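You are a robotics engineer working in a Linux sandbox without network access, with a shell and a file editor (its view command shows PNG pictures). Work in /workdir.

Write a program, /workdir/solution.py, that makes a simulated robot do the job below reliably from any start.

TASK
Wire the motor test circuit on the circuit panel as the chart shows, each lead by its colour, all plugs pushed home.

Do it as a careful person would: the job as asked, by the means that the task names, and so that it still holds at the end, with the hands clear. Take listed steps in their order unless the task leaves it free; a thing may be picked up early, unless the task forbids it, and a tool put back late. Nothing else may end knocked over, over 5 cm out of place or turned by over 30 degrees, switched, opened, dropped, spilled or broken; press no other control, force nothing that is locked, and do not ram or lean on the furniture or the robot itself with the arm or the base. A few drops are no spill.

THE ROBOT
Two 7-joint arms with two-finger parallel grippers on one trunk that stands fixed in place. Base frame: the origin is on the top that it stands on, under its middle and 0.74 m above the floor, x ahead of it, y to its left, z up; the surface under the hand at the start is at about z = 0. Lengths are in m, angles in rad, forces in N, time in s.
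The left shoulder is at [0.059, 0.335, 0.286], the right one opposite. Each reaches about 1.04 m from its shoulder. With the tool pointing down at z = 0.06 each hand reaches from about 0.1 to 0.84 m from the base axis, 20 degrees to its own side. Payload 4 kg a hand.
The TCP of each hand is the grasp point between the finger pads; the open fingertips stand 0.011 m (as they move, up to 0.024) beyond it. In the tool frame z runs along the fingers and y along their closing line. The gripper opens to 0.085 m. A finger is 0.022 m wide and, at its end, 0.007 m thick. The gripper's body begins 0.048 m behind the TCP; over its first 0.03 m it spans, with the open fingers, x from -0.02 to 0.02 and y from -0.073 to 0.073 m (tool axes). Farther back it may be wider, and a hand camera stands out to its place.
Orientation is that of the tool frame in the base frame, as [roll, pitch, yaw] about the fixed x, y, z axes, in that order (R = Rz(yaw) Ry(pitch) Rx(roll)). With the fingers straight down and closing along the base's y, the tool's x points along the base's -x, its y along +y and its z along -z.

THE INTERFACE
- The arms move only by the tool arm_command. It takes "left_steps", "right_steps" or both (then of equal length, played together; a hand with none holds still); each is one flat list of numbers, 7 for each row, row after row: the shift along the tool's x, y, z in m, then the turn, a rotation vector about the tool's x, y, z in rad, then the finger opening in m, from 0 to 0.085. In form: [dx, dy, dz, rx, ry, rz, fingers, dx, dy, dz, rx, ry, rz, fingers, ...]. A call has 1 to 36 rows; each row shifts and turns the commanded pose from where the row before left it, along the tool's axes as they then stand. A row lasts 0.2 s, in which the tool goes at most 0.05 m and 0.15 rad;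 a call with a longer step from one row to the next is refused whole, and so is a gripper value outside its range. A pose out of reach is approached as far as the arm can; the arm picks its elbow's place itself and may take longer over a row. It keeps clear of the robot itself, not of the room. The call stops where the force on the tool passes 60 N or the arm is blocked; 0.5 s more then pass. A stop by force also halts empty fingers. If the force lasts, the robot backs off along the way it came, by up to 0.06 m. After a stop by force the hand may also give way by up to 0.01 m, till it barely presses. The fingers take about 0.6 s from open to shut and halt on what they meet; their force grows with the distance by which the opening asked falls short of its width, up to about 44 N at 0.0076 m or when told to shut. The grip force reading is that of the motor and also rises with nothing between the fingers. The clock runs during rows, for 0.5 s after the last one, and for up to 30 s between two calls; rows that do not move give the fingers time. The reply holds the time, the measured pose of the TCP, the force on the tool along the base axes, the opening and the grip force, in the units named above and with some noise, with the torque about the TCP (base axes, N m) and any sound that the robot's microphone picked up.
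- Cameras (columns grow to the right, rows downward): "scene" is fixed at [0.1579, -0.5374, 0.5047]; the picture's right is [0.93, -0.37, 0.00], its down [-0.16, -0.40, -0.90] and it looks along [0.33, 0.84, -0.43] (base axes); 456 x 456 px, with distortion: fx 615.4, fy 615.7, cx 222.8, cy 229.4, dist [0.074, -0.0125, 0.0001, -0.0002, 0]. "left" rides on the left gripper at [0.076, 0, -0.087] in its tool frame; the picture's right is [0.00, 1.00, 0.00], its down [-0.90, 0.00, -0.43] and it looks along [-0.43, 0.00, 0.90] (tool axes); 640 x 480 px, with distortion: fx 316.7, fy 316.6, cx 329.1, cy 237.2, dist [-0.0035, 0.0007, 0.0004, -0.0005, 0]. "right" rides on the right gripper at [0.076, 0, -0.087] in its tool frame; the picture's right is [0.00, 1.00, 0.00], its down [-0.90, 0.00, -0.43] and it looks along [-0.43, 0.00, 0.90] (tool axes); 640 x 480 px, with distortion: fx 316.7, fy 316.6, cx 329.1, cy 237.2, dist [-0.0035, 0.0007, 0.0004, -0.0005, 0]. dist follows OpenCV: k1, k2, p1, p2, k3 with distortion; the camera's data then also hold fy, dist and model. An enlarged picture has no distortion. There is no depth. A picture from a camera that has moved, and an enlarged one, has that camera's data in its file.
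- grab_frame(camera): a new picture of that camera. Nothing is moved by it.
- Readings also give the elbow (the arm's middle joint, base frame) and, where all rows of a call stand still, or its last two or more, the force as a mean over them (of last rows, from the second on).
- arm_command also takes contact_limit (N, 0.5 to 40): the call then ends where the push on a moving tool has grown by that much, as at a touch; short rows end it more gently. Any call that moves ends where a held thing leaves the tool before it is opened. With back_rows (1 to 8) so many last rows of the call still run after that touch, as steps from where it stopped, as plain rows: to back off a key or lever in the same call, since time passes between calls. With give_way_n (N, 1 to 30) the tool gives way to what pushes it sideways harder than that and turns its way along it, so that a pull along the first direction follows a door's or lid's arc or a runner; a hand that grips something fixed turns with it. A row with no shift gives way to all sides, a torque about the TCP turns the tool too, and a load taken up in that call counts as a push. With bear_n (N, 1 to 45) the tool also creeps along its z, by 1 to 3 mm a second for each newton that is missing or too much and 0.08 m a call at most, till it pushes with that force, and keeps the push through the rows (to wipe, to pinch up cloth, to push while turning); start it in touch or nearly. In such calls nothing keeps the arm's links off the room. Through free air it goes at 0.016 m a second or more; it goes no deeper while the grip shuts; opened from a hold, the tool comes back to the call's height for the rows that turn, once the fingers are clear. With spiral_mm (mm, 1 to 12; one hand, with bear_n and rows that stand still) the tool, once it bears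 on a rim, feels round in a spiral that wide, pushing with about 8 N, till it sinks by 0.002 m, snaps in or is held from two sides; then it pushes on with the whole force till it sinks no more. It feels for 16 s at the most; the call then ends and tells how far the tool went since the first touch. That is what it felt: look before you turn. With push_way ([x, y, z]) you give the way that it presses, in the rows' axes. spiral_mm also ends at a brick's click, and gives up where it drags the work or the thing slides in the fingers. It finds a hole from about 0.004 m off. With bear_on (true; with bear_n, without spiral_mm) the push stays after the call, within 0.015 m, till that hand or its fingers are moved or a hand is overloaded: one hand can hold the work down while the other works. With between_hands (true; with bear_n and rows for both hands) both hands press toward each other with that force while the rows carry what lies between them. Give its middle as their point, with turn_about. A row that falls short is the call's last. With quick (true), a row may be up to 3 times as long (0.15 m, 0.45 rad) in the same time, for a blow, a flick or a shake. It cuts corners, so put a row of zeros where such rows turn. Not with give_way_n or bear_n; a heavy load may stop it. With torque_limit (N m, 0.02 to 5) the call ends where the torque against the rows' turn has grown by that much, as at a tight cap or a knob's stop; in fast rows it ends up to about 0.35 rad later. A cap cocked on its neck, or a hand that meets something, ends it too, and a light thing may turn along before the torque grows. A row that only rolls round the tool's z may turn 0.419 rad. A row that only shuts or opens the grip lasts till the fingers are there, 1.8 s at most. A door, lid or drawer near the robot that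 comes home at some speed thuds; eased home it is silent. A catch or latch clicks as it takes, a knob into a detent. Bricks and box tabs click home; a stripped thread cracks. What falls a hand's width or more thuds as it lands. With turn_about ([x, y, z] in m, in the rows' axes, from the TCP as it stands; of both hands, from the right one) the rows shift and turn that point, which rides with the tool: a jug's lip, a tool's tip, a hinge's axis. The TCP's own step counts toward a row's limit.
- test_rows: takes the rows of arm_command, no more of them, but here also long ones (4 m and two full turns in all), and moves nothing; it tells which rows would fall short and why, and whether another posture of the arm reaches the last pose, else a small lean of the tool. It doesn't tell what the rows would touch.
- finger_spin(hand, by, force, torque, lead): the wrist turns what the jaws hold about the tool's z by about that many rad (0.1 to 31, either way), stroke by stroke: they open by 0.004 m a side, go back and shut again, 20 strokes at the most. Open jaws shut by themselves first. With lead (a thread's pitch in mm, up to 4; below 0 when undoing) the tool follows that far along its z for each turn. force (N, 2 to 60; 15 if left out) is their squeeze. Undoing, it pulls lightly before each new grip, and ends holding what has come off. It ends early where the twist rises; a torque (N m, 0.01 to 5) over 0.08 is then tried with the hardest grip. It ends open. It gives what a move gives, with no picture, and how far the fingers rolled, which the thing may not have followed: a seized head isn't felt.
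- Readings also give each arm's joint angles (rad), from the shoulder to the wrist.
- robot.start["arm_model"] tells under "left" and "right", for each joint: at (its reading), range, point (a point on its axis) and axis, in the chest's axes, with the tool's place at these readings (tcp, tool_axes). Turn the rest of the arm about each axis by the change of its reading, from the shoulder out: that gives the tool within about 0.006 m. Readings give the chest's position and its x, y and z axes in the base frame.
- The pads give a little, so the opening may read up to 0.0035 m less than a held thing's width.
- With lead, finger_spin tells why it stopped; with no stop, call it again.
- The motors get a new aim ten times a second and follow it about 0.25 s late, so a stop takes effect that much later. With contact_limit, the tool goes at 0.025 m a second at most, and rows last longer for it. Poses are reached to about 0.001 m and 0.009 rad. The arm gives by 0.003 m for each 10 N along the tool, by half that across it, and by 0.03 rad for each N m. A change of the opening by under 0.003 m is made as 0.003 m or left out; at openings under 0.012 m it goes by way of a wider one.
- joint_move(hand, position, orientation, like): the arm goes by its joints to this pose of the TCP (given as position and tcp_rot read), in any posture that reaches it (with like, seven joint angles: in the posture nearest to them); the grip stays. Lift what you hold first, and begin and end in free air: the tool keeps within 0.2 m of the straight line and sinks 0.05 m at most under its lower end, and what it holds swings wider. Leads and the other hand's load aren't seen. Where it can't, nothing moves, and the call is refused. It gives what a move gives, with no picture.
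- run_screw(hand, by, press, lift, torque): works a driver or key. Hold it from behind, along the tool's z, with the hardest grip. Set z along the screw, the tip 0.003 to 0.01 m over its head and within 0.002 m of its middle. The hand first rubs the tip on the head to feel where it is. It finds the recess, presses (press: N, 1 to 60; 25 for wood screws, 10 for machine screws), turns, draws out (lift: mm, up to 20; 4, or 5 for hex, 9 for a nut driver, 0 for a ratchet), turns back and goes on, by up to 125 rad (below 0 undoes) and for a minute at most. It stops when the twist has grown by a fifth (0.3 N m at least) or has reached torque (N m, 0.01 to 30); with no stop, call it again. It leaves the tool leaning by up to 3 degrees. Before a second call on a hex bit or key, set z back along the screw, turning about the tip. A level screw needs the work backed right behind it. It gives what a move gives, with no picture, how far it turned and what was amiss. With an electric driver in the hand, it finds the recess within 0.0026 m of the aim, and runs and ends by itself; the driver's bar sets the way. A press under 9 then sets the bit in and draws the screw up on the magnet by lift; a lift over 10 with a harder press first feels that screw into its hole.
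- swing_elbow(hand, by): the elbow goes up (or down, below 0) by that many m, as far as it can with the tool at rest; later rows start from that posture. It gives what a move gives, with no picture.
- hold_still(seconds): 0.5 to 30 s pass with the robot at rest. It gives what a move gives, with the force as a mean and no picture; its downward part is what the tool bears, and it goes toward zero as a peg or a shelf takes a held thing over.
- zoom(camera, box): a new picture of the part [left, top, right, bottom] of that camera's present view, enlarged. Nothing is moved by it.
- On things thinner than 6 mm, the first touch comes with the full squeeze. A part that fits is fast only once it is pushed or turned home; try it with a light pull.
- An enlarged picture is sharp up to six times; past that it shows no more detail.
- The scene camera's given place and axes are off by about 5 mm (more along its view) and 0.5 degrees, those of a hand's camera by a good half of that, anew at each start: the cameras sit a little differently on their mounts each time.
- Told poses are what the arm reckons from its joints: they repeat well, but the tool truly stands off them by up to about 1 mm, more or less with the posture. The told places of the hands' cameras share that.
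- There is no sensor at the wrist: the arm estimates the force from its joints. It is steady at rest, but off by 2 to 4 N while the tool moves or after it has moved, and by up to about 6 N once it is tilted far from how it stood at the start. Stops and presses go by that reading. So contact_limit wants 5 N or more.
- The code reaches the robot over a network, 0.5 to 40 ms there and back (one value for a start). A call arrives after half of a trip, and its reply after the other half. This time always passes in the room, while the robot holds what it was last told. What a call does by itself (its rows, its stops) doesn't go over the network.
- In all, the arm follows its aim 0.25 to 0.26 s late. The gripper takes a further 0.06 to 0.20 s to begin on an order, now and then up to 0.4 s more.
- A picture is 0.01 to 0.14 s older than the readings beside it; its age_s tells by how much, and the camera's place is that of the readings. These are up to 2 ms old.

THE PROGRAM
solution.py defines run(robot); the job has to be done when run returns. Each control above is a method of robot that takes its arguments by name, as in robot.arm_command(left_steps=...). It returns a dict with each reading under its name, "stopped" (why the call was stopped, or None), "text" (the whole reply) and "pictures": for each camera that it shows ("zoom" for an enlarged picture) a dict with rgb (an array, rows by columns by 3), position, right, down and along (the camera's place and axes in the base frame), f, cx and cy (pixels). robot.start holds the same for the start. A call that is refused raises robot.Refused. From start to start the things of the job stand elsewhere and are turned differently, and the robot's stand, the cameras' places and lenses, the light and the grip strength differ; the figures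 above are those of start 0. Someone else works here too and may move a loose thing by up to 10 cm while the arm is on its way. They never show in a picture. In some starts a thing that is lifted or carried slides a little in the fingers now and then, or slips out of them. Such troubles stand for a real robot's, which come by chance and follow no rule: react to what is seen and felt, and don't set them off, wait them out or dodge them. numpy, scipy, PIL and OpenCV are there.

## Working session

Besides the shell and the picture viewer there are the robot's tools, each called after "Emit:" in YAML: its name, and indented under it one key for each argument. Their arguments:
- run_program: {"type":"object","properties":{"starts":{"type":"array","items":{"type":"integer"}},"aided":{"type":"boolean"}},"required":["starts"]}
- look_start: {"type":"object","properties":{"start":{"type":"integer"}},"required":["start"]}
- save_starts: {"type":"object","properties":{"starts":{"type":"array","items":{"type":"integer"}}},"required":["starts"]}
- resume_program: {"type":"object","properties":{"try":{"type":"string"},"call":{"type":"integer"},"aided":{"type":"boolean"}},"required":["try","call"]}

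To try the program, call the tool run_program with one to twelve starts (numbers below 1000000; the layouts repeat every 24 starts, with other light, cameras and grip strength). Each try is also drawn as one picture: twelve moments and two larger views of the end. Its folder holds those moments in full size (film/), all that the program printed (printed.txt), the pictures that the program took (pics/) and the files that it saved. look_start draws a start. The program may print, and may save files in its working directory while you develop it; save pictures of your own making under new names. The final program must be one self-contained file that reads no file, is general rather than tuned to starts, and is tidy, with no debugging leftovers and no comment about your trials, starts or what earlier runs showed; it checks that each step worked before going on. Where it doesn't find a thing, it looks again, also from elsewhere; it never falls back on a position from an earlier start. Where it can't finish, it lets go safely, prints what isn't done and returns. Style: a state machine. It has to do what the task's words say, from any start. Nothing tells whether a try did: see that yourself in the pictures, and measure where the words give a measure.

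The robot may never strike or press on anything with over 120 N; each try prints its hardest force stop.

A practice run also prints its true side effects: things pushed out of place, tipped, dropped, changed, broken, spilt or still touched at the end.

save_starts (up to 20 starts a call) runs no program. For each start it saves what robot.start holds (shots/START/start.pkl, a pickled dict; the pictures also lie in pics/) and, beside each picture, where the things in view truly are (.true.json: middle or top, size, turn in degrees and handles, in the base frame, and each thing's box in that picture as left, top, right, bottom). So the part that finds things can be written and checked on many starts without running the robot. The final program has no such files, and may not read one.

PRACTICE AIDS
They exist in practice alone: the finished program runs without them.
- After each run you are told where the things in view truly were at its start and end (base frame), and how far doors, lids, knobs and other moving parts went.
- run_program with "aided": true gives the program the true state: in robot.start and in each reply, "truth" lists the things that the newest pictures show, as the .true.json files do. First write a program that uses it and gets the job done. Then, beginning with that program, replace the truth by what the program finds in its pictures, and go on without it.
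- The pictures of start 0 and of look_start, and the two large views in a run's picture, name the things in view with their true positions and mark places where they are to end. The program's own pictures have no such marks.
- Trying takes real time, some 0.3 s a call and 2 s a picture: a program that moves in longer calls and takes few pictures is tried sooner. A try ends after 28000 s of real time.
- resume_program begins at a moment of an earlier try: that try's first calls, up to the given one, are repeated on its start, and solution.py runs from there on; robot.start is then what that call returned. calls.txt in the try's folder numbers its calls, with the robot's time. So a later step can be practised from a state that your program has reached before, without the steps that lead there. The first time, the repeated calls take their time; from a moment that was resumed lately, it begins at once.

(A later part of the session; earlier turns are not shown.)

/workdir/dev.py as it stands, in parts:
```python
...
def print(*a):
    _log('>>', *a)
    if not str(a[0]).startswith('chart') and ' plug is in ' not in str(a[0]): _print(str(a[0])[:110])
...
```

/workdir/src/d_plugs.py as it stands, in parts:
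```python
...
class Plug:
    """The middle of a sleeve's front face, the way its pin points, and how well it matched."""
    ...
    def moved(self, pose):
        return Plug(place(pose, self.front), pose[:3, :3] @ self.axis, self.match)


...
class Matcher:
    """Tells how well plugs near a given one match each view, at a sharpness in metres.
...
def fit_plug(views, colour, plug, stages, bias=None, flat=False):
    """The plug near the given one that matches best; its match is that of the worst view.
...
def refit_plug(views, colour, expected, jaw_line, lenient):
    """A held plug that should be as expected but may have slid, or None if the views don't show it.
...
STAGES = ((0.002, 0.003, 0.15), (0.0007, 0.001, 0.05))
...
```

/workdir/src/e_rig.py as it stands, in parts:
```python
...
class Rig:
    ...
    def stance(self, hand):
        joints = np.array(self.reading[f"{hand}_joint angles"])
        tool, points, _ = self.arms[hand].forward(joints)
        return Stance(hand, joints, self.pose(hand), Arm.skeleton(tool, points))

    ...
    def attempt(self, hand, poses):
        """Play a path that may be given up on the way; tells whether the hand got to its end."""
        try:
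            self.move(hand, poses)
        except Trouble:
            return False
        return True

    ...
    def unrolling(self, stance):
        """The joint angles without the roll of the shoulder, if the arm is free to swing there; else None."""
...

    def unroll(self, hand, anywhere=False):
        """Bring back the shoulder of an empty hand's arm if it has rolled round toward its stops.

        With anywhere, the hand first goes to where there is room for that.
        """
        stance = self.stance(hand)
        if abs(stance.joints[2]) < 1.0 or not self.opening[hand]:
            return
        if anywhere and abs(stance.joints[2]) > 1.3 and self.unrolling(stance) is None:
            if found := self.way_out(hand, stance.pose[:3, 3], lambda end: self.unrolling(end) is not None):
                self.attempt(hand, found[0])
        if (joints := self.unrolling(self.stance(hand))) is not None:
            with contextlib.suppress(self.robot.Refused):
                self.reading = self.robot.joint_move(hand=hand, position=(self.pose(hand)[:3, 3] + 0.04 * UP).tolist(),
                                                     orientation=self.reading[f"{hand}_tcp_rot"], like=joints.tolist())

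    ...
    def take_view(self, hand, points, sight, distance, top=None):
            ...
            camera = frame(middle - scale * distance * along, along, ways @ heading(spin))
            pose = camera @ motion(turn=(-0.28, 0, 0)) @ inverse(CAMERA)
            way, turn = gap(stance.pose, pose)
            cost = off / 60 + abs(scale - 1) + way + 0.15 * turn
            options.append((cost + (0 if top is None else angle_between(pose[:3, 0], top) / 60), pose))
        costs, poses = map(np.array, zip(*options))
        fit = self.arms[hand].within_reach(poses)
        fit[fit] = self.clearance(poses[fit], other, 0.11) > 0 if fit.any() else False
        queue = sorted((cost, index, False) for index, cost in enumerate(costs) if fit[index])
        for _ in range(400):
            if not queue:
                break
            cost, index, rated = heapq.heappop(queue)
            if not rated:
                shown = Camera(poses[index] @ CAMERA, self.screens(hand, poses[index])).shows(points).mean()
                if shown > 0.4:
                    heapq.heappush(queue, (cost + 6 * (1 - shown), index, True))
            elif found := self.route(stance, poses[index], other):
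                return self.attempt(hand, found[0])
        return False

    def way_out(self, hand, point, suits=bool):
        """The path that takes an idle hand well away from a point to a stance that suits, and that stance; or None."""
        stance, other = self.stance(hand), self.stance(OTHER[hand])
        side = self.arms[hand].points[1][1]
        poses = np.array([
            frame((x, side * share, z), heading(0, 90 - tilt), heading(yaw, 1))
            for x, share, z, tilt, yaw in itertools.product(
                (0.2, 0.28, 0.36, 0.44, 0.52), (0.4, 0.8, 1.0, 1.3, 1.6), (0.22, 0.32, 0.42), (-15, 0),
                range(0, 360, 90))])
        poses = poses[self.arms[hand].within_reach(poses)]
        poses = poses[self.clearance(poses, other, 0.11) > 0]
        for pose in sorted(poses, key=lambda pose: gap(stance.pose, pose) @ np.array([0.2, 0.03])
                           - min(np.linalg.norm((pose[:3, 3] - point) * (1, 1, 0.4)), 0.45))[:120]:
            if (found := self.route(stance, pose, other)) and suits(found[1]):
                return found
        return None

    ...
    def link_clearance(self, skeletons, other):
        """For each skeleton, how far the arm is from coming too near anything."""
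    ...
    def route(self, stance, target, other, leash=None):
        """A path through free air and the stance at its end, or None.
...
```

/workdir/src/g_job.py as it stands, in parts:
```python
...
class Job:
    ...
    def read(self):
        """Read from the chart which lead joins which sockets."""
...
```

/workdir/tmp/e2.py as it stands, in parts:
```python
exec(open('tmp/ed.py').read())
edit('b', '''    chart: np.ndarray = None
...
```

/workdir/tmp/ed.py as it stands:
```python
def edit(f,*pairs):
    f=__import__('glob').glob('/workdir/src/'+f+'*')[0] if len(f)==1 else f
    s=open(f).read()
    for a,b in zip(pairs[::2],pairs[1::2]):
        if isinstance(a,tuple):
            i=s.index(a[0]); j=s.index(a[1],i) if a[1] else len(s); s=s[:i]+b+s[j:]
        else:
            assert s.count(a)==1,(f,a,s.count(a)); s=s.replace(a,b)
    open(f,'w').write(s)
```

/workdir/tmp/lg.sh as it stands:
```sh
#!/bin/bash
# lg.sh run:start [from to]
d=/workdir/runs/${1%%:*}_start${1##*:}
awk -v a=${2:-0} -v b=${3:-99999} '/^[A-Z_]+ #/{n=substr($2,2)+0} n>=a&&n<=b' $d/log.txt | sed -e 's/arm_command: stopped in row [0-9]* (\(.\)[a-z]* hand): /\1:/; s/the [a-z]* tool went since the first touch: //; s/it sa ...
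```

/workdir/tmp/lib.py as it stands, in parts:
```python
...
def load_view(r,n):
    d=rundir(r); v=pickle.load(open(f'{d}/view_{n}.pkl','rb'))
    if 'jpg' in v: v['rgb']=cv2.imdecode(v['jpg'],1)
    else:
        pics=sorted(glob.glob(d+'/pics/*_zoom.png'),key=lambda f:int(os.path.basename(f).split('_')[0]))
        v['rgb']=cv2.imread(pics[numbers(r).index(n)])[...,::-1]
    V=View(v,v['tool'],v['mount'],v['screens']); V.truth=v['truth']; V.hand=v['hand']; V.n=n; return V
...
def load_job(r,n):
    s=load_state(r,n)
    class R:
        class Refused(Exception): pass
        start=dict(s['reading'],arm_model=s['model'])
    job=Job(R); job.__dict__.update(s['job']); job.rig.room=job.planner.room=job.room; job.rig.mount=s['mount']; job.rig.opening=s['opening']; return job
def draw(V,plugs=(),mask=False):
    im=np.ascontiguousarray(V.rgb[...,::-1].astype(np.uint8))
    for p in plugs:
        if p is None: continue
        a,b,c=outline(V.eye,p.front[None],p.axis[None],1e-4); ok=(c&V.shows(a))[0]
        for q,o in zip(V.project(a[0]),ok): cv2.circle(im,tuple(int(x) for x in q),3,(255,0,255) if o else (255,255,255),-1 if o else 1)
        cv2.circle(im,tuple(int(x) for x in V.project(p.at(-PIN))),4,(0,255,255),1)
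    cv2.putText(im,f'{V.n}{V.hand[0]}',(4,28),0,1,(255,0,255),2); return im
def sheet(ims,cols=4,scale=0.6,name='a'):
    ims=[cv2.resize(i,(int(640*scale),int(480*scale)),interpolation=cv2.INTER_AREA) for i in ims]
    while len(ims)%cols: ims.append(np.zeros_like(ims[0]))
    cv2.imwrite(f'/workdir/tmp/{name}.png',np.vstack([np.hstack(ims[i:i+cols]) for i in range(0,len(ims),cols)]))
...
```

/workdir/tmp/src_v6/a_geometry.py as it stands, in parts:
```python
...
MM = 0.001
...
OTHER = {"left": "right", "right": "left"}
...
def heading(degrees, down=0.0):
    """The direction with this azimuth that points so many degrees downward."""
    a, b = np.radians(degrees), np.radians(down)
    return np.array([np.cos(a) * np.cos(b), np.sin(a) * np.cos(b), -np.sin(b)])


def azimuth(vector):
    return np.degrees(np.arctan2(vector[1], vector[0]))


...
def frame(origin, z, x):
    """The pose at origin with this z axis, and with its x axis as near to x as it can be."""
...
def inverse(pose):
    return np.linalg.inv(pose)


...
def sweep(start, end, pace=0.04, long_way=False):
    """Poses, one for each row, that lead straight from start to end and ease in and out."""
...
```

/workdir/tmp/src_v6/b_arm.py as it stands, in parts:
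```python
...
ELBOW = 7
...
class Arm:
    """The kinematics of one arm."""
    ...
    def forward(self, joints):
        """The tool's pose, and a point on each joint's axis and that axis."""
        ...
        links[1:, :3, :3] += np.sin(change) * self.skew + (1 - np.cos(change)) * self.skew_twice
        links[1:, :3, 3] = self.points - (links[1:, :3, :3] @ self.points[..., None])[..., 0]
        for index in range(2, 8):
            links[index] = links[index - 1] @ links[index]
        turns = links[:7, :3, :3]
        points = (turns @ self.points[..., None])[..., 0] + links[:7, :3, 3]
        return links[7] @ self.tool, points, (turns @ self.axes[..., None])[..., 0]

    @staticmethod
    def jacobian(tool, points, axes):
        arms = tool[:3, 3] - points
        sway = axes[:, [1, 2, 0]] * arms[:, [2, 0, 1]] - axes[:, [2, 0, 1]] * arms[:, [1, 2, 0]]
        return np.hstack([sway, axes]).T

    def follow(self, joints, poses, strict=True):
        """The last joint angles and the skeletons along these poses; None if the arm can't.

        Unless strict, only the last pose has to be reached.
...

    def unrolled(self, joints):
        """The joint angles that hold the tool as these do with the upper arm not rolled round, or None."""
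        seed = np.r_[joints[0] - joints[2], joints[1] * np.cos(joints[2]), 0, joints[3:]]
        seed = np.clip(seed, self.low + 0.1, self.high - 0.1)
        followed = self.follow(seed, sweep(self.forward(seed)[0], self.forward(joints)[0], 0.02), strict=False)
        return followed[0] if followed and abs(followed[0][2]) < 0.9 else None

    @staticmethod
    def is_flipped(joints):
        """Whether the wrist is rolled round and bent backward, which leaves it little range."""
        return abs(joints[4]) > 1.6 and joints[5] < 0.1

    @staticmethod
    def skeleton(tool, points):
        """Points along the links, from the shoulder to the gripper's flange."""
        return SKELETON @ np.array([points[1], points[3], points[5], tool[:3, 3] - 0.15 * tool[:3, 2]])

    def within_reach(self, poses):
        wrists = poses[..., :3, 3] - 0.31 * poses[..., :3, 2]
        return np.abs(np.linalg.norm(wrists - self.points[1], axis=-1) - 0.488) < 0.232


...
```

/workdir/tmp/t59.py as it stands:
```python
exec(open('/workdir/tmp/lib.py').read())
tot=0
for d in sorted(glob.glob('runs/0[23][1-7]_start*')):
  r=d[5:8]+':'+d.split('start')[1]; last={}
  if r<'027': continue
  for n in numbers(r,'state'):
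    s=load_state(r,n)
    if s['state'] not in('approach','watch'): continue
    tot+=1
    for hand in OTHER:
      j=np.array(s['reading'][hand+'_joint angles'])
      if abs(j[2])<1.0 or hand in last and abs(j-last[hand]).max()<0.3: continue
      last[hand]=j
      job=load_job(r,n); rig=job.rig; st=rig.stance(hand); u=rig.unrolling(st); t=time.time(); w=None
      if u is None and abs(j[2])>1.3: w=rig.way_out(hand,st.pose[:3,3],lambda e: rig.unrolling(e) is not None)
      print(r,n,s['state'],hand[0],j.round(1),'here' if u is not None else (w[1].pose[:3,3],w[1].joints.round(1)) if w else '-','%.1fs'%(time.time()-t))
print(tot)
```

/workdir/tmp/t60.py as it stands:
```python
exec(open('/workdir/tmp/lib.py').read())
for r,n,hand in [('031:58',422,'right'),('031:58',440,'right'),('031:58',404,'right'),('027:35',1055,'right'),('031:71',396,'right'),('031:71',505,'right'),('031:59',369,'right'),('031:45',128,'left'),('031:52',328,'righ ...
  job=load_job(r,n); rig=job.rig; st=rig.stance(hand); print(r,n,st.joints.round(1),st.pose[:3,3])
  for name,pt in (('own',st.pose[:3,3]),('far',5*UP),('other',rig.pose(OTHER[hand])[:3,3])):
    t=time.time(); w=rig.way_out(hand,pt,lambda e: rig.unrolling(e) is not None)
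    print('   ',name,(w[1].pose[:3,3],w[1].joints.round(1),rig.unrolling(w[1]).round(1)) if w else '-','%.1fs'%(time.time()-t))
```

```bash
cd /workdir && export OMP_NUM_THREADS=1 OPENBLAS_NUM_THREADS=1 && sed -n 143,199p src/b_arm.py; cat > tmp/t61.py <<'P'
exec(open('/workdir/tmp/lib.py').read())
job=load_job('031:58',422); rig=job.rig; hand='right'; st=rig.stance(hand); arm=rig.arms[hand]; other=rig.stance('left')
print(arm.low,arm.high, other.pose[:3,3])
j=arm.unrolled(st.joints)
for q in np.linspace(st.joints,j,8):
    t,p,_=arm.forward(q); sk=arm.skeleton(t,p)
    print(t[:3,3],sk[ELBOW],rig.link_clearance(sk[None],None),rig.link_clearance(sk[None],other))
side=arm.points[1][1]; n=0;ends=[]
for x,share,z,yaw in itertools.product((0.2,0.28,0.36),(0.4,0.8,1.0,1.3),(0.22,0.32),range(0,360,90)):
    pose=frame((x,side*share,z),heading(0,90),heading(yaw,1))
    f=arm.within_reach(pose) and rig.route(st,pose,other)
    if f: print(x,share,z,yaw,f[1].joints.round(1), (u:=arm.unrolled(f[1].joints)) is not None and u.round(1))
P
python tmp/t61.py
```

```text
PANEL_BOX = np.array([[[*-PANEL_HALF, -0.1], [*PANEL_HALF, FACE]]])
# The parts on the panel as middle, half size and height; three boxes stand for the round motor.
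PART_BOXES = np.array([[(x - a, y - b, 0), (x + a, y + b, FACE + height)] for x, y, a, b, height in MM * np.array(
    [(-86, 68, 31, 17, 15), (0, 68, 16, 10, 10), (86, 68, 9, 9, 16), (-86, -24, 13, 13, 8.5), (0, -24, 27, 18, 6),
     (86, -24, 17, 9, 11.5), (86, -24, 9, 17, 11.5), (86, -24, 13.5, 13.5, 11.5)])])
CHART_FACE = motion(turn=(CHART_SLOPE, 0, 0))
PANEL_FACE = motion(FACE * UP)


@dataclass
class Room:
    """What is known of the things that the robot has to keep clear of."""
    panel: np.ndarray = None
    chart: np.ndarray = None
    labels: list = None
    walls: dict = field(default_factory=dict)

    def socket(self, name):
        return place(self.panel, SOCKETS[name])

    def screens(self):
        """The panel and the chart as boxes that hide things from a camera."""
        boxes = ((self.panel, np.eye(4), PANEL_BOX - 0.002 * UP),
                 (self.chart, CHART_FACE, np.array([[[-0.21, 0, -0.01], [0.21, CHART_LENGTH, -0.002]]])))
        return [(pose @ face, box) for pose, face, box in boxes if pose is not None]

    def wall_distance(self, name, points):
        normal, offset = self.walls[name]
        return offset - points @ normal

    def ground_distance(self, points):
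        """Distance to the table and the panel."""
        distance = points[..., 2]
        if self.panel is not None and distance.min() < 0.14:
            local = place(inverse(self.panel), points)
            distance = np.minimum(distance, box_distance(local, PANEL_BOX))
            distance = np.minimum(distance, box_distance(local, PART_BOXES) - 0.0015)
        return distance

    def chart_distance(self, points):
        local = place(inverse(self.chart @ CHART_FACE), points)
        above = points[..., 2] - CHART_LENGTH * np.sin(CHART_SLOPE)
        return np.max([local[..., 2], np.abs(local[..., 0]) - CHART_WIDTH / 2, above], axis=0)

    def side_distance(self, points):
        """Distance to the robot's mast, the chart, the walls and the shelf on the back wall."""
        distances = [segment_distance(points, np.zeros(3), np.array([-0.13, 0, 1.0])) - 0.06]
        distances += [self.wall_distance(name, points) for name in self.walls]
        if self.chart is not None:
            distances.append(self.chart_distance(points))
        if len(self.walls) == 2:
            beyond = np.array([self.wall_distance("back", points) - 0.31, 0.63 - points[..., 2],
                               0.52 - self.wall_distance("left", points)])
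            distances.append(np.linalg.norm(np.maximum(beyond, 0), axis=0) + np.minimum(beyond.max(0), 0))
        return np.min(distances, axis=0)


[-3.054 -2.199 -3.054  0.035 -3.054 -2.042 -3.054] [3.054 2.199 3.054 2.531 3.054 2.042 3.054] [0.35  0.124 0.352]
[ 0.388 -0.011  0.175] [ 0.368 -0.52   0.501] [0.034] [0.034]
[ 0.44  -0.067  0.329] [ 0.232 -0.573  0.583] [0.022] [0.022]
[ 0.427 -0.088  0.415] [ 0.107 -0.541  0.647] [-0.039] [-0.039]
[ 0.409 -0.068  0.411] [ 0.04  -0.45   0.689] [-0.011] [-0.011]
[ 0.407 -0.044  0.335] [ 0.052 -0.35   0.706] [-0.011] [-0.011]
[ 0.403 -0.037  0.233] [ 0.132 -0.292  0.699] [0.023] [0.023]
[ 0.386 -0.029  0.165] [ 0.237 -0.309  0.667] [0.] [0.]
[ 0.388 -0.011  0.175] [ 0.314 -0.403  0.613] [-0.06] [-0.06]
0.2 0.8 0.22 270 [ 2.3 -0.9  0.8  2.4  0.6  1.5  2.9] False
0.2 1.0 0.22 0 [ 0.5 -0.4  0.4  2.4  0.1  1.1 -0.3] [ 0.2 -0.3  0.1  2.4  0.1  1.1 -0.1]
0.2 1.3 0.22 0 [ 0.4 -0.4  0.7  2.4  0.3  1.1  0.2] [-0.3 -0.2  0.2  2.4  0.1  1.   0.5]
0.36 1.3 0.22 180 [ 1.7 -0.8  1.3  2.1  0.8  1.4  2.5] False
```

```bash
cd /workdir && export OMP_NUM_THREADS=1 OPENBLAS_NUM_THREADS=1 && python - <<'P'
exec(open('tmp/ed.py').read())
edit('b',('    def unrolled(self, joints):','    @staticmethod\n    def is_flipped'),'''    def unrolled(self, joints):
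        """The joint angles that hold the tool as these do with the upper arm not rolled round, or None."""
        tool, points, _ = self.forward(joints)
        seed = np.r_[np.radians(azimuth(points[5] - points[1])), max(joints[1] * np.cos(joints[2]), 0), 0, joints[3:]]
        seed = np.clip(seed, self.low + 0.1, self.high - 0.1)
        followed = self.follow(seed, sweep(self.forward(seed)[0], tool, 0.02), strict=False)
        return followed[0] if followed and self.roll(followed[0]) < 0.9 else None

    @staticmethod
    def roll(joints):
        """How far the upper arm is rolled round or laid back, which brings the shoulder near its stops."""
        return max(abs(joints[2]), -1.5 * joints[1])

''')
edit('e',('    def unroll(self, hand, anywhere=False):','        if (joints := self.unrolling(self.stance(hand))) is not None:'),'''    def unroll(self, hand, anywhere=False):
        """Bring back the shoulder of an empty hand's arm if it has rolled round toward its stops.

        With anywhere, the hand first goes to where there is room for that.
        """
        def can_unroll(stance):
            return Arm.roll(stance.joints) < 1 or self.unrolling(stance) is not None

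        if anywhere and Arm.roll(self.stance(hand).joints) > 1.3 and not can_unroll(self.stance(hand)):
            if found := self.way_out(hand, self.pose(OTHER[hand])[:3, 3], can_unroll):
                self.attempt(hand, found[0])
        if Arm.roll(self.stance(hand).joints) < 1 or not self.opening[hand]:
            return
''',
'''            elif found := self.route(stance, poses[index], other):
                return self.attempt(hand, found[0])
        return False
''','''            elif found := self.route(stance, poses[index], other):
                if Arm.roll(found[1].joints) < max(Arm.roll(stance.joints), 1.3) or index in rolling:
                    return self.attempt(hand, found[0])
                rolling.add(index)
                heapq.heappush(queue, (cost + 0.5, index, True))
        return False
''',
'''        queue = sorted((cost, index, False) for index, cost in enumerate(costs) if fit[index])
''','''        queue, rolling = sorted((cost, index, False) for index, cost in enumerate(costs) if fit[index]), set()
''')
P
sed -i "s/(('own',st.pose\[:3,3\]),('far',5\*UP),('other'/(('other'/; s/rig.pose(OTHER\[hand\])\[:3,3\])):/rig.pose(OTHER[hand])[:3,3]),('far',5*UP)):/; s/lambda e: rig.unrolling(e) is not None/lambda e: Arm.roll(e.joints)<1 or rig.unrolling(e) is not None/; s/rig.unrolling(w\[1\]).round(1))/np.round(u if (u:=rig.unrolling(w[1])) is not None else 0,1))/" tmp/t60.py; python tmp/t60.py; sed -i 's/abs(j\[2\])<1.0/Arm.roll(j)<1.0/; s/abs(j\[2\])>1.3/Arm.roll(j)>1.3/; s/st.pose\[:3,3\],lambda e: /rig.pose(OTHER[hand])[:3,3],lambda e: Arm.roll(e.joints)<1 or /' tmp/t59.py; python tmp/t59.py | grep -v here | cut -c1-150;  python tmp/t59.py | grep -c here
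```

```text
031:58 422 [ 2.6 -1.   1.8  2.   0.3  0.5  1.5] [ 0.389 -0.011  0.175]
    other - 1.2s
    far - 0.9s
031:58 440 [ 2.6 -1.   1.9  2.   0.2  0.5  1.7] [ 0.388 -0.011  0.176]
    other - 1.3s
    far - 0.9s
031:58 404 [ 2.4 -1.2  1.5  2.   0.5  0.8  1.2] [ 0.396 -0.061  0.233]
    other (array([ 0.28 , -0.333,  0.22 ]), array([ 1.6, -0.5,  1.1,  2.3,  0.5,  1.2,  0.8]), array([ 0. , -0.1,  0. ,  2.3,  0. ,  1. ,  1.6])) 0.1s
    far (array([ 0.28 , -0.267,  0.22 ]), array([ 1.8, -0.4,  1.2,  2.3,  0.4,  1.1,  0.7]), array([ 0.3, -0.1,  0. ,  2.2,  0. ,  1. ,  1.3])) 0.5s
027:35 1055 [ 2.9 -1.3  1.1  2.1  1.5  1.2 -0.5] [0.338 0.048 0.222]
    other (array([ 0.28 , -0.267,  0.22 ]), array([ 2.5, -1.2,  0.9,  2.3,  0.8,  1.8, -0.3]), array([ 0.3, -0.1,  0.1,  2.2,  0. ,  1. ,  1.3])) 0.2s
    far (array([ 0.28 , -0.267,  0.22 ]), array([ 2.5, -1.2,  0.9,  2.3,  0.8,  1.8, -0.3]), array([ 0.3, -0.1,  0.1,  2.2,  0. ,  1. ,  1.3])) 0.3s
031:71 396 [ 2.5 -1.   1.2  2.   0.7  1.4 -2.5] [ 0.316 -0.153  0.23 ]
    other (array([ 0.2  , -0.434,  0.22 ]), array([ 1.7, -1.1,  1. ,  2.3,  0.6,  1.8, -2.6]), array([-0.4, -0. ,  0. ,  2.2,  0.1,  1.2, -1.2])) 0.1s
    far (array([ 0.28 , -0.267,  0.22 ]), array([ 2.4, -1.1,  0.9,  2.3,  0.8,  1.7, -1.8]), array([ 0.3, -0.1,  0.1,  2.2,  0. ,  1. , -0.3])) 0.3s
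031:71 505 [ 1.3 -1.1  1.1  2.4  0.4  1.1 -2.6] [ 0.215 -0.302  0.219]
    other (array([ 0.2  , -0.267,  0.22 ]), array([ 1.9, -0.5,  1.2,  2.3,  0.3,  1.3, -2.5]), array([ 0.3, -0.1,  0. ,  2.3, -0.1,  1.2, -1.8])) 0.1s
    far (array([ 0.2  , -0.267,  0.22 ]), array([ 1.9, -0.5,  1.2,  2.3,  0.3,  1.3, -2.5]), array([ 0.3, -0.1,  0. ,  2.3, -0.1,  1.2, -1.8])) 0.1s
031:59 369 [ 1.3 -0.9  1.2  2.1  0.8  1.5  2.7] [ 0.279 -0.534  0.221]
    other (array([ 0.2  , -0.534,  0.42 ]), array([-0.3, -0.2,  0.5,  1.7,  0.1,  1.7, -2.3]), array([-1. , -0.2,  0. ,  1.6,  0. ,  1.7, -2.2])) 0.2s
    far (array([ 0.2  , -0.534,  0.42 ]), array([-0.3, -0.2,  0.5,  1.7,  0.1,  1.7, -2.3]), array([-1. , -0.2,  0. ,  1.6,  0. ,  1.7, -2.2])) 0.2s
031:45 128 [ 1.4  1.4  1.9  2.3 -0.5  0.9 -0.9] [0.33  0.428 0.23 ]
    other (array([0.36 , 0.436, 0.22 ]), array([ 0.8,  0.5,  1.7,  2.1, -0.6,  1.2, -0.5]), array([-0. ,  0.1,  0.4,  2. , -0.1,  1. , -1.2])) 0.1s
    far (array([0.36 , 0.436, 0.22 ]), array([ 0.8,  0.5,  1.7,  2.1, -0.6,  1.2, -0.5]), array([-0. ,  0.1,  0.4,  2. , -0.1,  1. , -1.2])) 0.1s
031:52 328 [ 1.5  0.2  1.3  2.4 -0.7  0.8 -1.4] [ 0.294 -0.161  0.158]
    other (array([ 0.28 , -0.535,  0.22 ]), array([ 1.4, -0.1,  2.1,  2.1,  0.2,  1. , -2.5]), array([-0.8,  0.1, -0. ,  2.1,  0. ,  1. , -2.4])) 0.3s
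    far (array([ 0.2  , -0.134,  0.22 ]), array([ 1.9,  0.2,  1.4,  2.1, -0.4,  1.2, -1.9]), array([ 0.7,  0.1,  0. ,  2.1, -0.2,  1.1, -2.2])) 0.1s
027:40 356 [ 1.1  0.9  1.4  1.5 -0.9  1.5 -2.8] [ 0.519 -0.134  0.221]
    other (array([ 0.36 , -0.434,  0.22 ]), array([ 0.8,  0.5,  1.6,  2.1, -0.6,  1.2, -2.1]), array([-0.3,  0.1,  0.1,  2. , -0. ,  1. , -2.8])) 0.5s
    far (array([ 0.36 , -0.434,  0.22 ]), array([ 0.8,  0.5,  1.6,  2.1, -0.6,  1.2, -2.1]), array([-0.3,  0.1,  0.1,  2. , -0. ,  1. , -2.8])) 0.5s
031:30 110 [-1.3  0.5 -1.8  1.7  0.7  1.7 -2.2] [0.353 0.414 0.353]
    other (array([0.52 , 0.537, 0.32 ]), array([-1. ,  0.9, -1.5,  1.2,  0.9,  1.8, -1.8]), array([-0.3,  0.5,  0.2,  1.2, -0.1,  1.5, -1.1])) 0.1s
    far (array([0.36 , 0.436, 0.32 ]), array([-1.4,  0.7, -1.9,  1.8,  0.7,  1.6, -2.1]), array([ 0. ,  0. ,  0.4,  1.8, -0. ,  1.3, -1.2])) 0.1s
027:28 289 watch r [ 1.6  0.2  1.4  2.4 -0.7  0.7 -1.4] (array([ 0.28 , -0.534,  0.22 ]), array([ 1.7, -0.1,  2.4,  2.1,  0.1,  1. , -0.8])) 0.1s
027:29 380 watch r [ 1.1  0.6  1.2  1.8 -0.8  1.7 -0.4] - 0.0s
027:35 119 watch r [ 2.2  0.2  1.1  2.4 -0.   0.6  2. ] - 0.0s
027:35 219 watch l [ 0.7  0.6  1.1  1.6 -0.4  1.5 -2.6] - 0.0s
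027:35 527 watch l [ 0.6  0.5  1.1  1.1 -0.4  1.8 -2.8] - 0.0s
027:35 749 approach r [ 2.3  0.3  1.2  2.4 -2.4  0.1  2.2] - 0.0s
027:35 1048 watch r [ 2.6 -1.   1.4  2.2  0.8  1.1 -2.5] (array([ 0.28 , -0.267,  0.22 ]), array([ 2.4, -1.1,  0.9,  2.3,  0.8,  1.7, -1.7])) 0.3s
027:35 1055 approach r [ 2.9 -1.3  1.1  2.1  1.5  1.2 -0.5] (array([ 0.28 , -0.267,  0.22 ]), array([ 2.5, -1.2,  0.9,  2.3,  0.8,  1.8, -0.3])) 0.2s
027:39 217 watch r [ 0.6  0.8 -1.1  1.4  0.7  1.3  2.9] - 0.0s
027:40 193 approach l [-0.6 -0.1  1.1  2.1 -0.4  1.4  1.7] - 0.0s
027:40 356 watch l [-0.2  0.8 -1.2  1.8  0.7  1.9  3. ] - 0.0s
027:40 356 watch r [ 1.1  0.9  1.4  1.5 -0.9  1.5 -2.8] (array([ 0.36 , -0.434,  0.22 ]), array([ 0.8,  0.5,  1.6,  2.1, -0.6,  1.2, -2.1])) 0.6s
031:30 102 watch l [ 0.1 -1.4 -0.8  2.2 -0.5  1.4  2.5] (array([0.2  , 0.537, 0.42 ]), array([-1.4, -0. , -0.6,  1.5,  0.2,  1.8, -0.8])) 0.5s
031:32 170 watch l [-0.4  1.2 -1.3  1.4  0.4  1.9  0.4] (array([0.44 , 0.536, 0.32 ]), array([-1.2,  0.6, -1.3,  1.4,  0.6,  1.5, -0. ])) 0.6s
031:45 128 watch l [ 1.4  1.4  1.9  2.3 -0.5  0.9 -0.9] (array([0.36 , 0.436, 0.22 ]), array([ 0.8,  0.5,  1.7,  2.1, -0.6,  1.2, -0.5])) 0.1s
031:45 264 approach l [ 0.3 -0.7  0.2  2.  -0.   1.6 -1.8] - 0.0s
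031:45 572 watch l [ 0.   1.1 -1.1  1.4  0.4  2.   0.5] - 0.0s
031:45 668 watch l [-0.5 -0.9 -0.7  2.3 -0.8  1.3 -1.7] (array([0.2  , 0.134, 0.22 ]), array([-1.3, -0.5, -1.6,  2.1, -0.5,  1.4, -1.6])) 0.1s
031:52 328 watch r [ 1.5  0.2  1.3  2.4 -0.7  0.8 -1.4] (array([ 0.28 , -0.535,  0.22 ]), array([ 1.4, -0.1,  2.1,  2.1,  0.2,  1. , -2.5])) 0.3s
031:58 404 approach r [ 2.4 -1.2  1.5  2.   0.5  0.8  1.2] (array([ 0.28 , -0.333,  0.22 ]), array([ 1.6, -0.5,  1.1,  2.3,  0.5,  1.2,  0.8])) 0.1s
031:58 422 approach r [ 2.6 -1.   1.8  2.   0.3  0.5  1.5] - 1.3s
031:59 369 watch r [ 1.3 -0.9  1.2  2.1  0.8  1.5  2.7] (array([ 0.2  , -0.534,  0.42 ]), array([-0.3, -0.2,  0.5,  1.7,  0.1,  1.7, -2.3])) 0.2s
031:71 246 watch r [ 1.4  0.6  1.1  1.6 -0.5  1.7  0.1] - 0.0s
031:71 306 watch l [-0.6 -0.6 -1.1  2.1 -0.9  1.2 -0.7] - 0.0s
031:71 396 watch r [ 2.5 -1.   1.2  2.   0.7  1.4 -2.5] (array([ 0.2  , -0.434,  0.22 ]), array([ 1.7, -1.1,  1. ,  2.3,  0.6,  1.8, -2.6])) 0.1s
031:71 401 approach r [ 3.  -1.4  1.   2.2  1.5  1.4 -0.6] (array([ 0.28 , -0.267,  0.22 ]), array([ 2.6, -1.2,  0.8,  2.3,  0.8,  1.9, -0.4])) 0.3s
031:71 505 watch r [ 1.3 -1.1  1.1  2.4  0.4  1.1 -2.6] (array([ 0.2  , -0.267,  0.22 ]), array([ 1.9, -0.5,  1.2,  2.3,  0.3,  1.3, -2.5])) 0.1s
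365
34
```

```bash
cd /workdir && python - <<'P'
exec(open('tmp/ed.py').read())
edit('e','suits=bool):','suits=bool, tries=120):','0.45))[:120]:','0.45))[:tries]:','[:3, 3], can_unroll):','[:3, 3], can_unroll, 600):')
P
awk '/^HAND_OVER #155/,/^LAY_DOWN #210/' runs/031_start58/log.txt | cut -c1-140 | grep -v "part \|panel \["; echo; awk '/^INSERT #987/,/^LAY_DOWN #1048/' runs/031_start58/log.txt | cut -c1-140 | grep -v "part \|panel \[" | head -12; cat tmp/rv.py; ls runs/031_start58/ | grep -E "view_(1[6-9][0-9]|99[0-9]|10[01][0-9])\." | tr '\n' ' '
```

```text
HAND_OVER #155 t=307
   meet [0.333 0.071 0.183] (-80, 20)
   held [ 5.2 21.1] ang -81 moved [ 0.7 -0.2] 1 m 0.81 w 10.8 err [-0.2 -0.1  1.3] tilt 39/51
   make room right
   meet [ 0.308 -0.011  0.185] (80, 20)
   held [ 5.1 22.3] ang -81 moved [-0.1  1.1] 0 m 0.81 w 10.8 err [ 0.5 -0.8 -0.1] tilt 25/65
INSERT #172 t=336
   wind 81
   held not seen
   wind 81
   held [-0.4 43.4] ang -21 moved [-4.8  6. ] 41 m 0.57 w 10.8 err [-0.   0.  -6.2] tilt 49/1
   wind 41
   held [-0.5 43.5] ang -20 moved [-0.1  0.1] 2 m 0.82 w 10.8 err [ 1.2 -2.3 -4.3] tilt 88/41
   wind 0
   held [-0.4 43.5] ang -19 moved [ 0.1 -0. ] 1 m 0.82 w 10.8 err [-0.5 -2.4 -5.1] tilt 89/40
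   probe -0.2 -0.2 11.3
   feel True cam -90
   home False n2 [  0.    5.3 -13.9] F [-1.7 -0.3  1.5]
   wind 0
   held [14.4 28.4] ang 63 moved [ 14.7 -15. ] 82 m 0.67 w 10.8 err [ 0.1  0.2 -0.1] tilt 8/82
   make room left
>> insert: the blue plug did not go into MOTOR +
RECOVER #208 t=396
LAY_DOWN #210 t=397

INSERT #987 t=2017
   held [ 6.6 34.7] ang 27 moved [ 1.7 -1.3] 6 m 0.66 w 11.3 err [0.1 0.8 1.4] tilt 84/8
   held [ 6.8 35.1] ang 27 moved [0.1 0.4] 0 m 0.64 w 11.3 err [-0.2  1.3  0.2] tilt 89/2
   probe -0.1 0.7 12.1
   feel True cam -195
   home False n2 [ 0.2 -1.4 -7.6] F [1. 2. 1.]
   held not seen
   held not seen
   held not seen
   held not seen
   held not seen
   held not seen
exec(open('/workdir/tmp/lib.py').read())
# rv.py cols scale run:start a-b c ... [run:start ...]
ims=[]
for a in sys.argv[3:]:
    if ':' in a: r=a; continue
    lo,hi=(a.split('-')*2)[:2]
    ims+=[draw(load_view(r,n)) for n in numbers(r) if int(lo)<=n<=int(hi)]
sheet(ims,int(sys.argv[1]),float(sys.argv[2]))
view_1008.pkl view_1010.pkl view_1011.pkl view_1013.pkl view_1015.pkl view_1016.pkl view_1018.pkl view_165.pkl view_166.pkl view_174.pkl view_177.pkl view_178.pkl view_180.pkl view_182.pkl view_183.pkl view_185.pkl view_188.pkl view_189.pkl view_191.pkl view_193.pkl view_194.pkl view_991.pkl view_992.pkl view_994.pkl view_996.pkl view_997.pkl view_998.pkl 
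```

```bash
cd /workdir && export OMP_NUM_THREADS=1 && python tmp/rv.py 4 0.5 031:58 177-178 182-183 188-189 193-194 997-998 1008-1011
```

```text
(no output)
```

View /workdir/tmp/a.png

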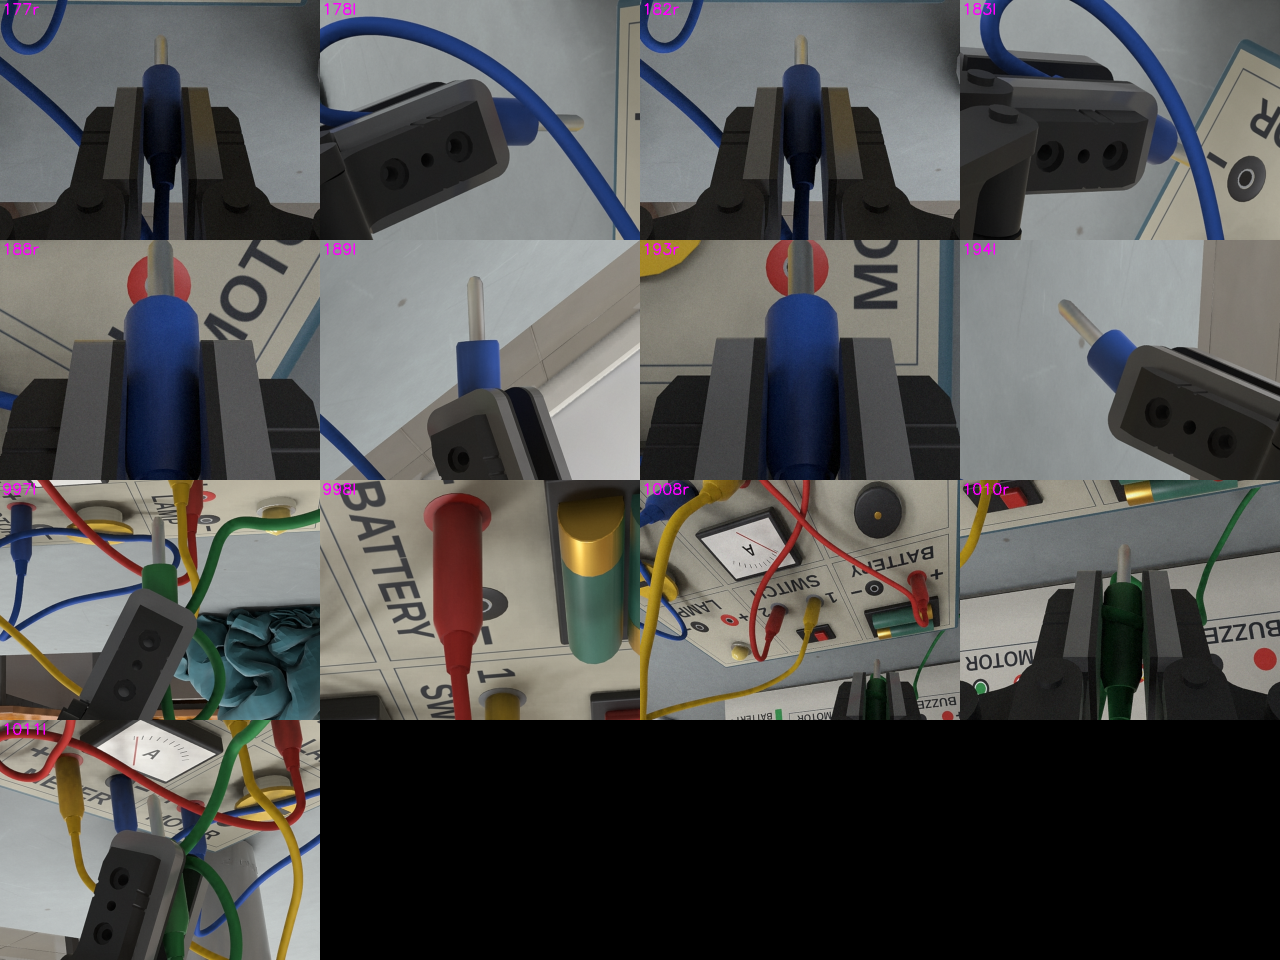

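```bash
cd /workdir && export OMP_NUM_THREADS=1 OPENBLAS_NUM_THREADS=1 && cat > tmp/t62.py <<'P'
exec(open('/workdir/tmp/lib.py').read())
ims=[]
def H(x,z,a): return Plug(np.array([x,0,z])*MM,np.array([np.sin(np.radians(a)),0,np.cos(np.radians(a))]))
for a,b,h in ((177,178,H(4.4,37.4,20)),(182,183,H(4.4,37.4,20)),(188,189,H(-0.4,43.4,-21))):
    V=[load_view('031:58',n) for n in (a,b)]; pose=V[0].tool; ex=h.moved(pose)
    p=refit_plug(V,'blue',ex,pose[:3,1],False); f=fit_plug(V,'blue',ex,STAGES)
    for name,q in (('refit',p),('first',f),('true',H(4.4,37.4,20).moved(pose))):
        if q is None: print(None); continue
        M=Matcher(V,'blue',q,0.0007); t=q.moved(inverse(pose))
        print(a,name,t.front*1000,np.degrees(np.arctan2(t.axis[0],t.axis[2])).round(),M(q.front[None],q.axis[None]).ravel(),[(pt[4]>0).sum() for pt in M.parts])
    ims+=[draw(v,[p or f]) for v in V]
sheet(ims,2,0.6)
P
python tmp/t62.py; sed -n 154,180p src/e_rig.py
```

```text
None
177 first [ 4.931  0.062 40.753] 52.0 [0.492 0.443] [np.int64(30), np.int64(26)]
177 true [ 4.4 -0.  37.4] 20.0 [0.506 0.354] [np.int64(30), np.int64(9)]
182 refit [-0.378  0.206 43.437] -21.0 [0.779 0.567] [np.int64(22), np.int64(10)]
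182 first [ 1.756  0.31  41.809] 17.0 [ 0.629 -0.093] [np.int64(30), np.int64(17)]
182 true [ 4.4  0.  37.4] 20.0 [0.533 0.314] [np.int64(30), np.int64(9)]
None
188 first [ 3.204  0.25  37.033] -6.0 [0.703 0.068] [np.int64(25), np.int64(20)]
188 true [ 4.4 -0.  37.4] 20.0 [0.495 0.485] [np.int64(22), np.int64(13)]
                                                     orientation=self.reading[f"{hand}_tcp_rot"], like=joints.tolist())

    def raise_elbow(self, hand):
        """Undo the elbow's drift to the side, as far as there is room."""
        self.unroll(hand)
        stance = self.stance(hand)
        skeletons = self.arms[hand].swing(stance.joints)
        if len(skeletons):
            free = self.link_clearance(np.concatenate([stance.skeleton[None], skeletons]), self.stance(OTHER[hand]))
            free = free[1:] > min(free[0] - MM, 0.01)
            rise = skeletons[np.logical_and.accumulate(free), ELBOW, 2] - stance.skeleton[ELBOW, 2]
            if len(rise) and rise[-1] > 0.012:
                with contextlib.suppress(self.robot.Refused):
                    self.reading = self.robot.swing_elbow(hand=hand, by=float(rise[-1]))

    def jaws(self, hand):
        """A gripper's boxes as its fingers stand; open ones are drawn a little thicker."""
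        boxes = gripper_boxes(self.width(hand) + 0.003)
        inner = gripper_boxes(self.width(hand) - 0.002)[:FINGER_BOXES]
        return np.vstack([boxes, inner]) if self.opening[hand] else boxes

    def screens(self, hand, pose):
        """All that can hide a thing from a hand's camera when its tool has this pose."""
        other = self.stance(OTHER[hand])
        return [(pose, self.jaws(hand)), (other.pose, self.jaws(other.hand)), *other.screens(), *self.room.screens()]

    def camera(self, hand):
```

View /workdir/tmp/a.png

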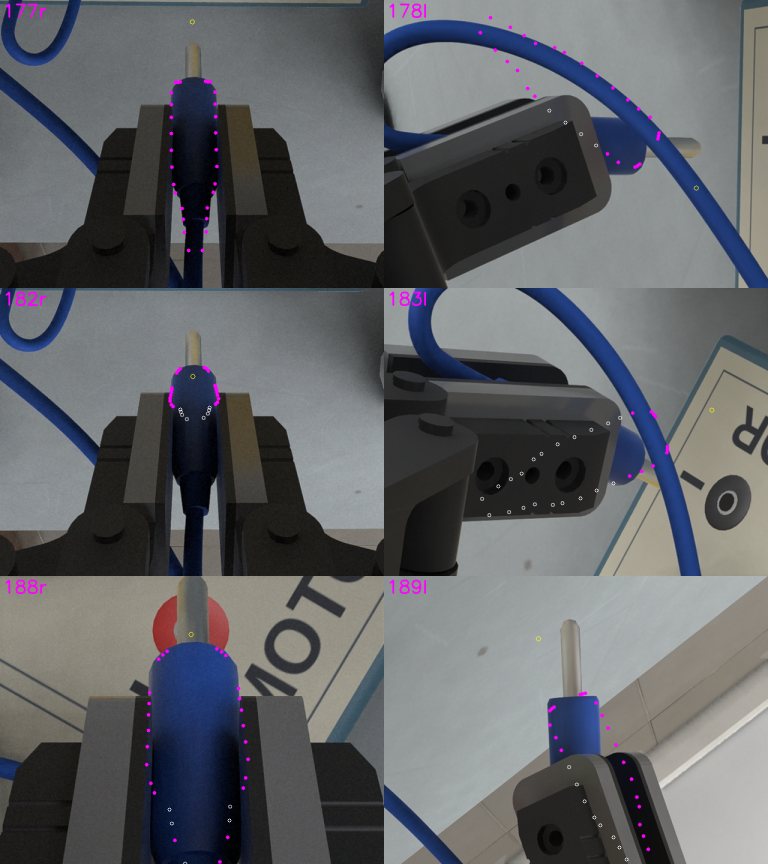

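```bash
cd /workdir && awk '/^UNPLUG #1320/,0' runs/031_start58/log.txt | cut -c1-150 | grep -v "part \|panel" | head -50; grep -n "passed" runs/031_start*/log.txt | cut -c1-120; W=330 tmp/lg.sh 031:45 | grep -B1 ">> \|False n\|feel False\|not seen" | cut -c1-400;  W=330 tmp/lg.sh 031:71 | grep -B1 ">> \|False n\|feel False\|not seen"
```

```text
UNPLUG #1320 t=2645
   make room right
  #1326 arm_command: stopped in row 1 (left hand): the force on the tool passed i []
  #1327 arm_command:  ['heard: pop']
   make room left
LAY_DOWN #1330 t=2674
WATCH #1335 t=2694
   unroll right [-1.5  0.6 -1.4  1.9  0.7  1.2  1.4] [-0.5  0.2  0.1  1.8 -0.   1.1  2.2]
   green BATTERY - [0.387 0.158 0.006] az -91 el 0 m 0.31 ('left', 1, 0, 0, -20, 0.034) False {'g': 2}
APPROACH #1342 t=2707
   again 2 0.34
   again 2 0.34
   again 2 0.29
   [0.388 0.162 0.006] az -89 el 0 m 0.29 err [  1.9 -17.2  -0.5] tilt 0/87
PICK #1359 t=2748
   w 10.8
LAY_DOWN #1363 t=2758
WATCH #1368 t=2778
   green BATTERY - [0.358 0.175 0.011] az 156 el 13 m 0.40 ('left', 1, 0, 0, 0, 0.007) True {'g': 2}
APPROACH #1374 t=2790
   again 2 0.55
   [0.36  0.173 0.011] az 158 el 13 m 0.55 err [ 0.8 -0.6 -0.9] tilt 13/105
PICK #1381 t=2807
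   w 10.8
HAND_OVER #1385 t=2817
   meet [0.36  0.11  0.186] (0, 20)
   held not seen
   meet [0.332 0.148 0.222] (-60, 20)
   held not seen
   meet [0.331 0.152 0.179] (-80, 20)
   held not seen
>> hand_over: the green plug is not offered well
RECOVER #1401 t=2838
LAY_DOWN #1403 t=2839
  #1405 arm_command: stopped in row 28 (left hand): the force on the tool passed  []
WATCH #1408 t=2854
   green BATTERY - [0.456 0.163 0.015] az 154 el -32 m 0.37 ('left', 1, 10, 0, 0, 0.007) True {'g': 1}
APPROACH #1415 t=2868
   again 2 0.38
   make room right
   again 2 0.39
   [0.456 0.164 0.013] az 153 el -37 m 0.39 err [-1.1  0.3  1.8] tilt 37/49
PICK #1428 t=2894
   w 10.8
HAND_OVER #1432 t=2904
   meet [0.36  0.11  0.188] (0, 10)
   held not seen
   meet [0.365 0.149 0.188] (-60, 10)
   held not seen
   meet [0.359 0.15  0.188] (60, 4)
runs/031_start58/log.txt:639:  #1326 arm_command: stopped in row 1 (left hand): the force on the tool passed i []
runs/031_start58/log.txt:675:  #1405 arm_command: stopped in row 28 (left hand): the force on the tool passed  []
APPROACH#62 | again 2 0.85 | [0.194 0.375 0.007] az 109 el -20 m 0.59 err [ 0.1 -0.9 1.5]
LAY_DOWN#76 |>> lay_down: the hand met something on its way down
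--
HAND_OVER#175 | meet (0, 20) | held a72 d9 m 0.59 err [-1. 1.4 -1.2]
INSERT#184 | wind 275 | no view right | held not seen | wind 85 | no view right | held not seen | wind 85 | no view right | held not seen | wind 85 | no view right | held not seen | wind 85 | no view right | held not seen | wind 85 | no view right | held not seen | wind 85 | no view right | held not seen | wind 85 | no view righ
--
HAND_OVER#270 | meet (-80, 20) | held a-81 d1 m 0.70 err [-0.1 -0.8 -0.2] | meet (80, 20) | held a-81 d0 m 0.57 err [-1.1 -1.9 -0.5]
INSERT#286 | wind 81 | held not seen | wind 81 | held a15 d5 m 0.50 err [-0.7 -0.1 0.5] | p16.2 | p15.9 | p15.2 | p12.3 | snap | home True n2 [-1. 0.3 0.3]
--
APPROACH#490 | [0.395 0.424 0.006] az 78 el -19 m 0.50 err [-0.3 -0.4 -0.4]
HAND_OVER#496 | meet (0, 20) | held not seen | meet (-60, 20) | held not seen | meet (-80, 20) | held not seen |>> hand_over: the yellow plug is not offered well
--
INSPECT#651 | stands blue 1.5 | stands blue 6.0 | stands red -1.5 | stands red 1.0 | stands yellow 2.0 | stands yellow 2.0 | stands green 0.0 | stands green 1.5 | stands blue 0.0
WATCH#668 | green MOTOR - [0.343 0.386 0.005] az 61 el -13 m 0.48 ('left', 1, 10, 0, 0, 0.007) True |>> done: all plugs are home
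HAND_OVER#35 | meet (0, 20) | held a77 d2 m 0.60 err [ 0.7 -0.7 0.3]
INSERT#46 | held not seen | held not seen | held a20 d4 m 0.61 err [-0.3 1.3 0.3] | p11.9 | snap | home True n2 [-1.1 0.5 -0. ]
--
APPROACH#76 | again 2 0.81 | [0.254 0.089 0.012] az 75 el -35 m 0.81 err [-0.9 -0.1 2.1]
HAND_OVER#86 | meet (0, 10) |>> hand_over: the right hand has no free way
--
HAND_OVER#111 | meet (0, 20) | held a76 d4 m 0.63 err [ 0.6 -0.2 -0.9]
INSERT#121 | wind 84 | held not seen | wind 84 | held not seen | wind 84 | held a15 d1 m 0.54 err [-1. 1. -0.1] | p15.1 | p12.2 | snap | home True n3 [-0.3 0.1 -4.5]
--
HAND_OVER#206 | meet (0, 20) | held a81 d1 m 0.45 err [ 0.5 -0.2 -0.2]
INSERT#216 | wind 147 | held not seen | wind 163 | held not seen | wind 163 | held a23 d3 m 0.59 err [0.9 0.1 0.9] | p12.3 | snap | home True n2 [ 0.5 -0.2 0.2]
--
APPROACH#251 | [0.308 0.316 0.006] az -150 el 0 m 0.61 err [-0.7 0.4 -0.5]
PICK#255 | |>> pick: the left elbow has no room
--
HAND_OVER#285 | meet (-60, 10) | held a90 d0 m 0.66 err [ 0.5 -1.3 1.1]
INSERT#295 |>> insert: the red plug did not go into BATTERY +
--
HAND_OVER#447 | meet (0, 20) | held a78 d2 m 0.62 err [ 0.5 -0.5 -0.5]
INSERT#457 | wind 244 | held not seen | wind 116 | held a19 d4 m 0.28 err [-0.8 0. 0.9] | p12.2 | snap | home True n2 [-0.6 -0.2 0.3]
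--
INSPECT#479 | stands blue None | stands blue None | stands yellow None | stands yellow None | stands red 2.0 | stands red 0.5 | stands green 0.0 | stands green None | stands blue 1.5 | stands blue 3.0 | stands yellow 0.5 | stands yellow 2.0 | stands green 5.5 | stands green 1.0
WATCH#505 | green MOTOR - [0.347 0.102 0.005] az 42 el -14 m 0.42 ('left', 1, 10, 0, 0, 0.007) True |>> done: all plugs are home
```

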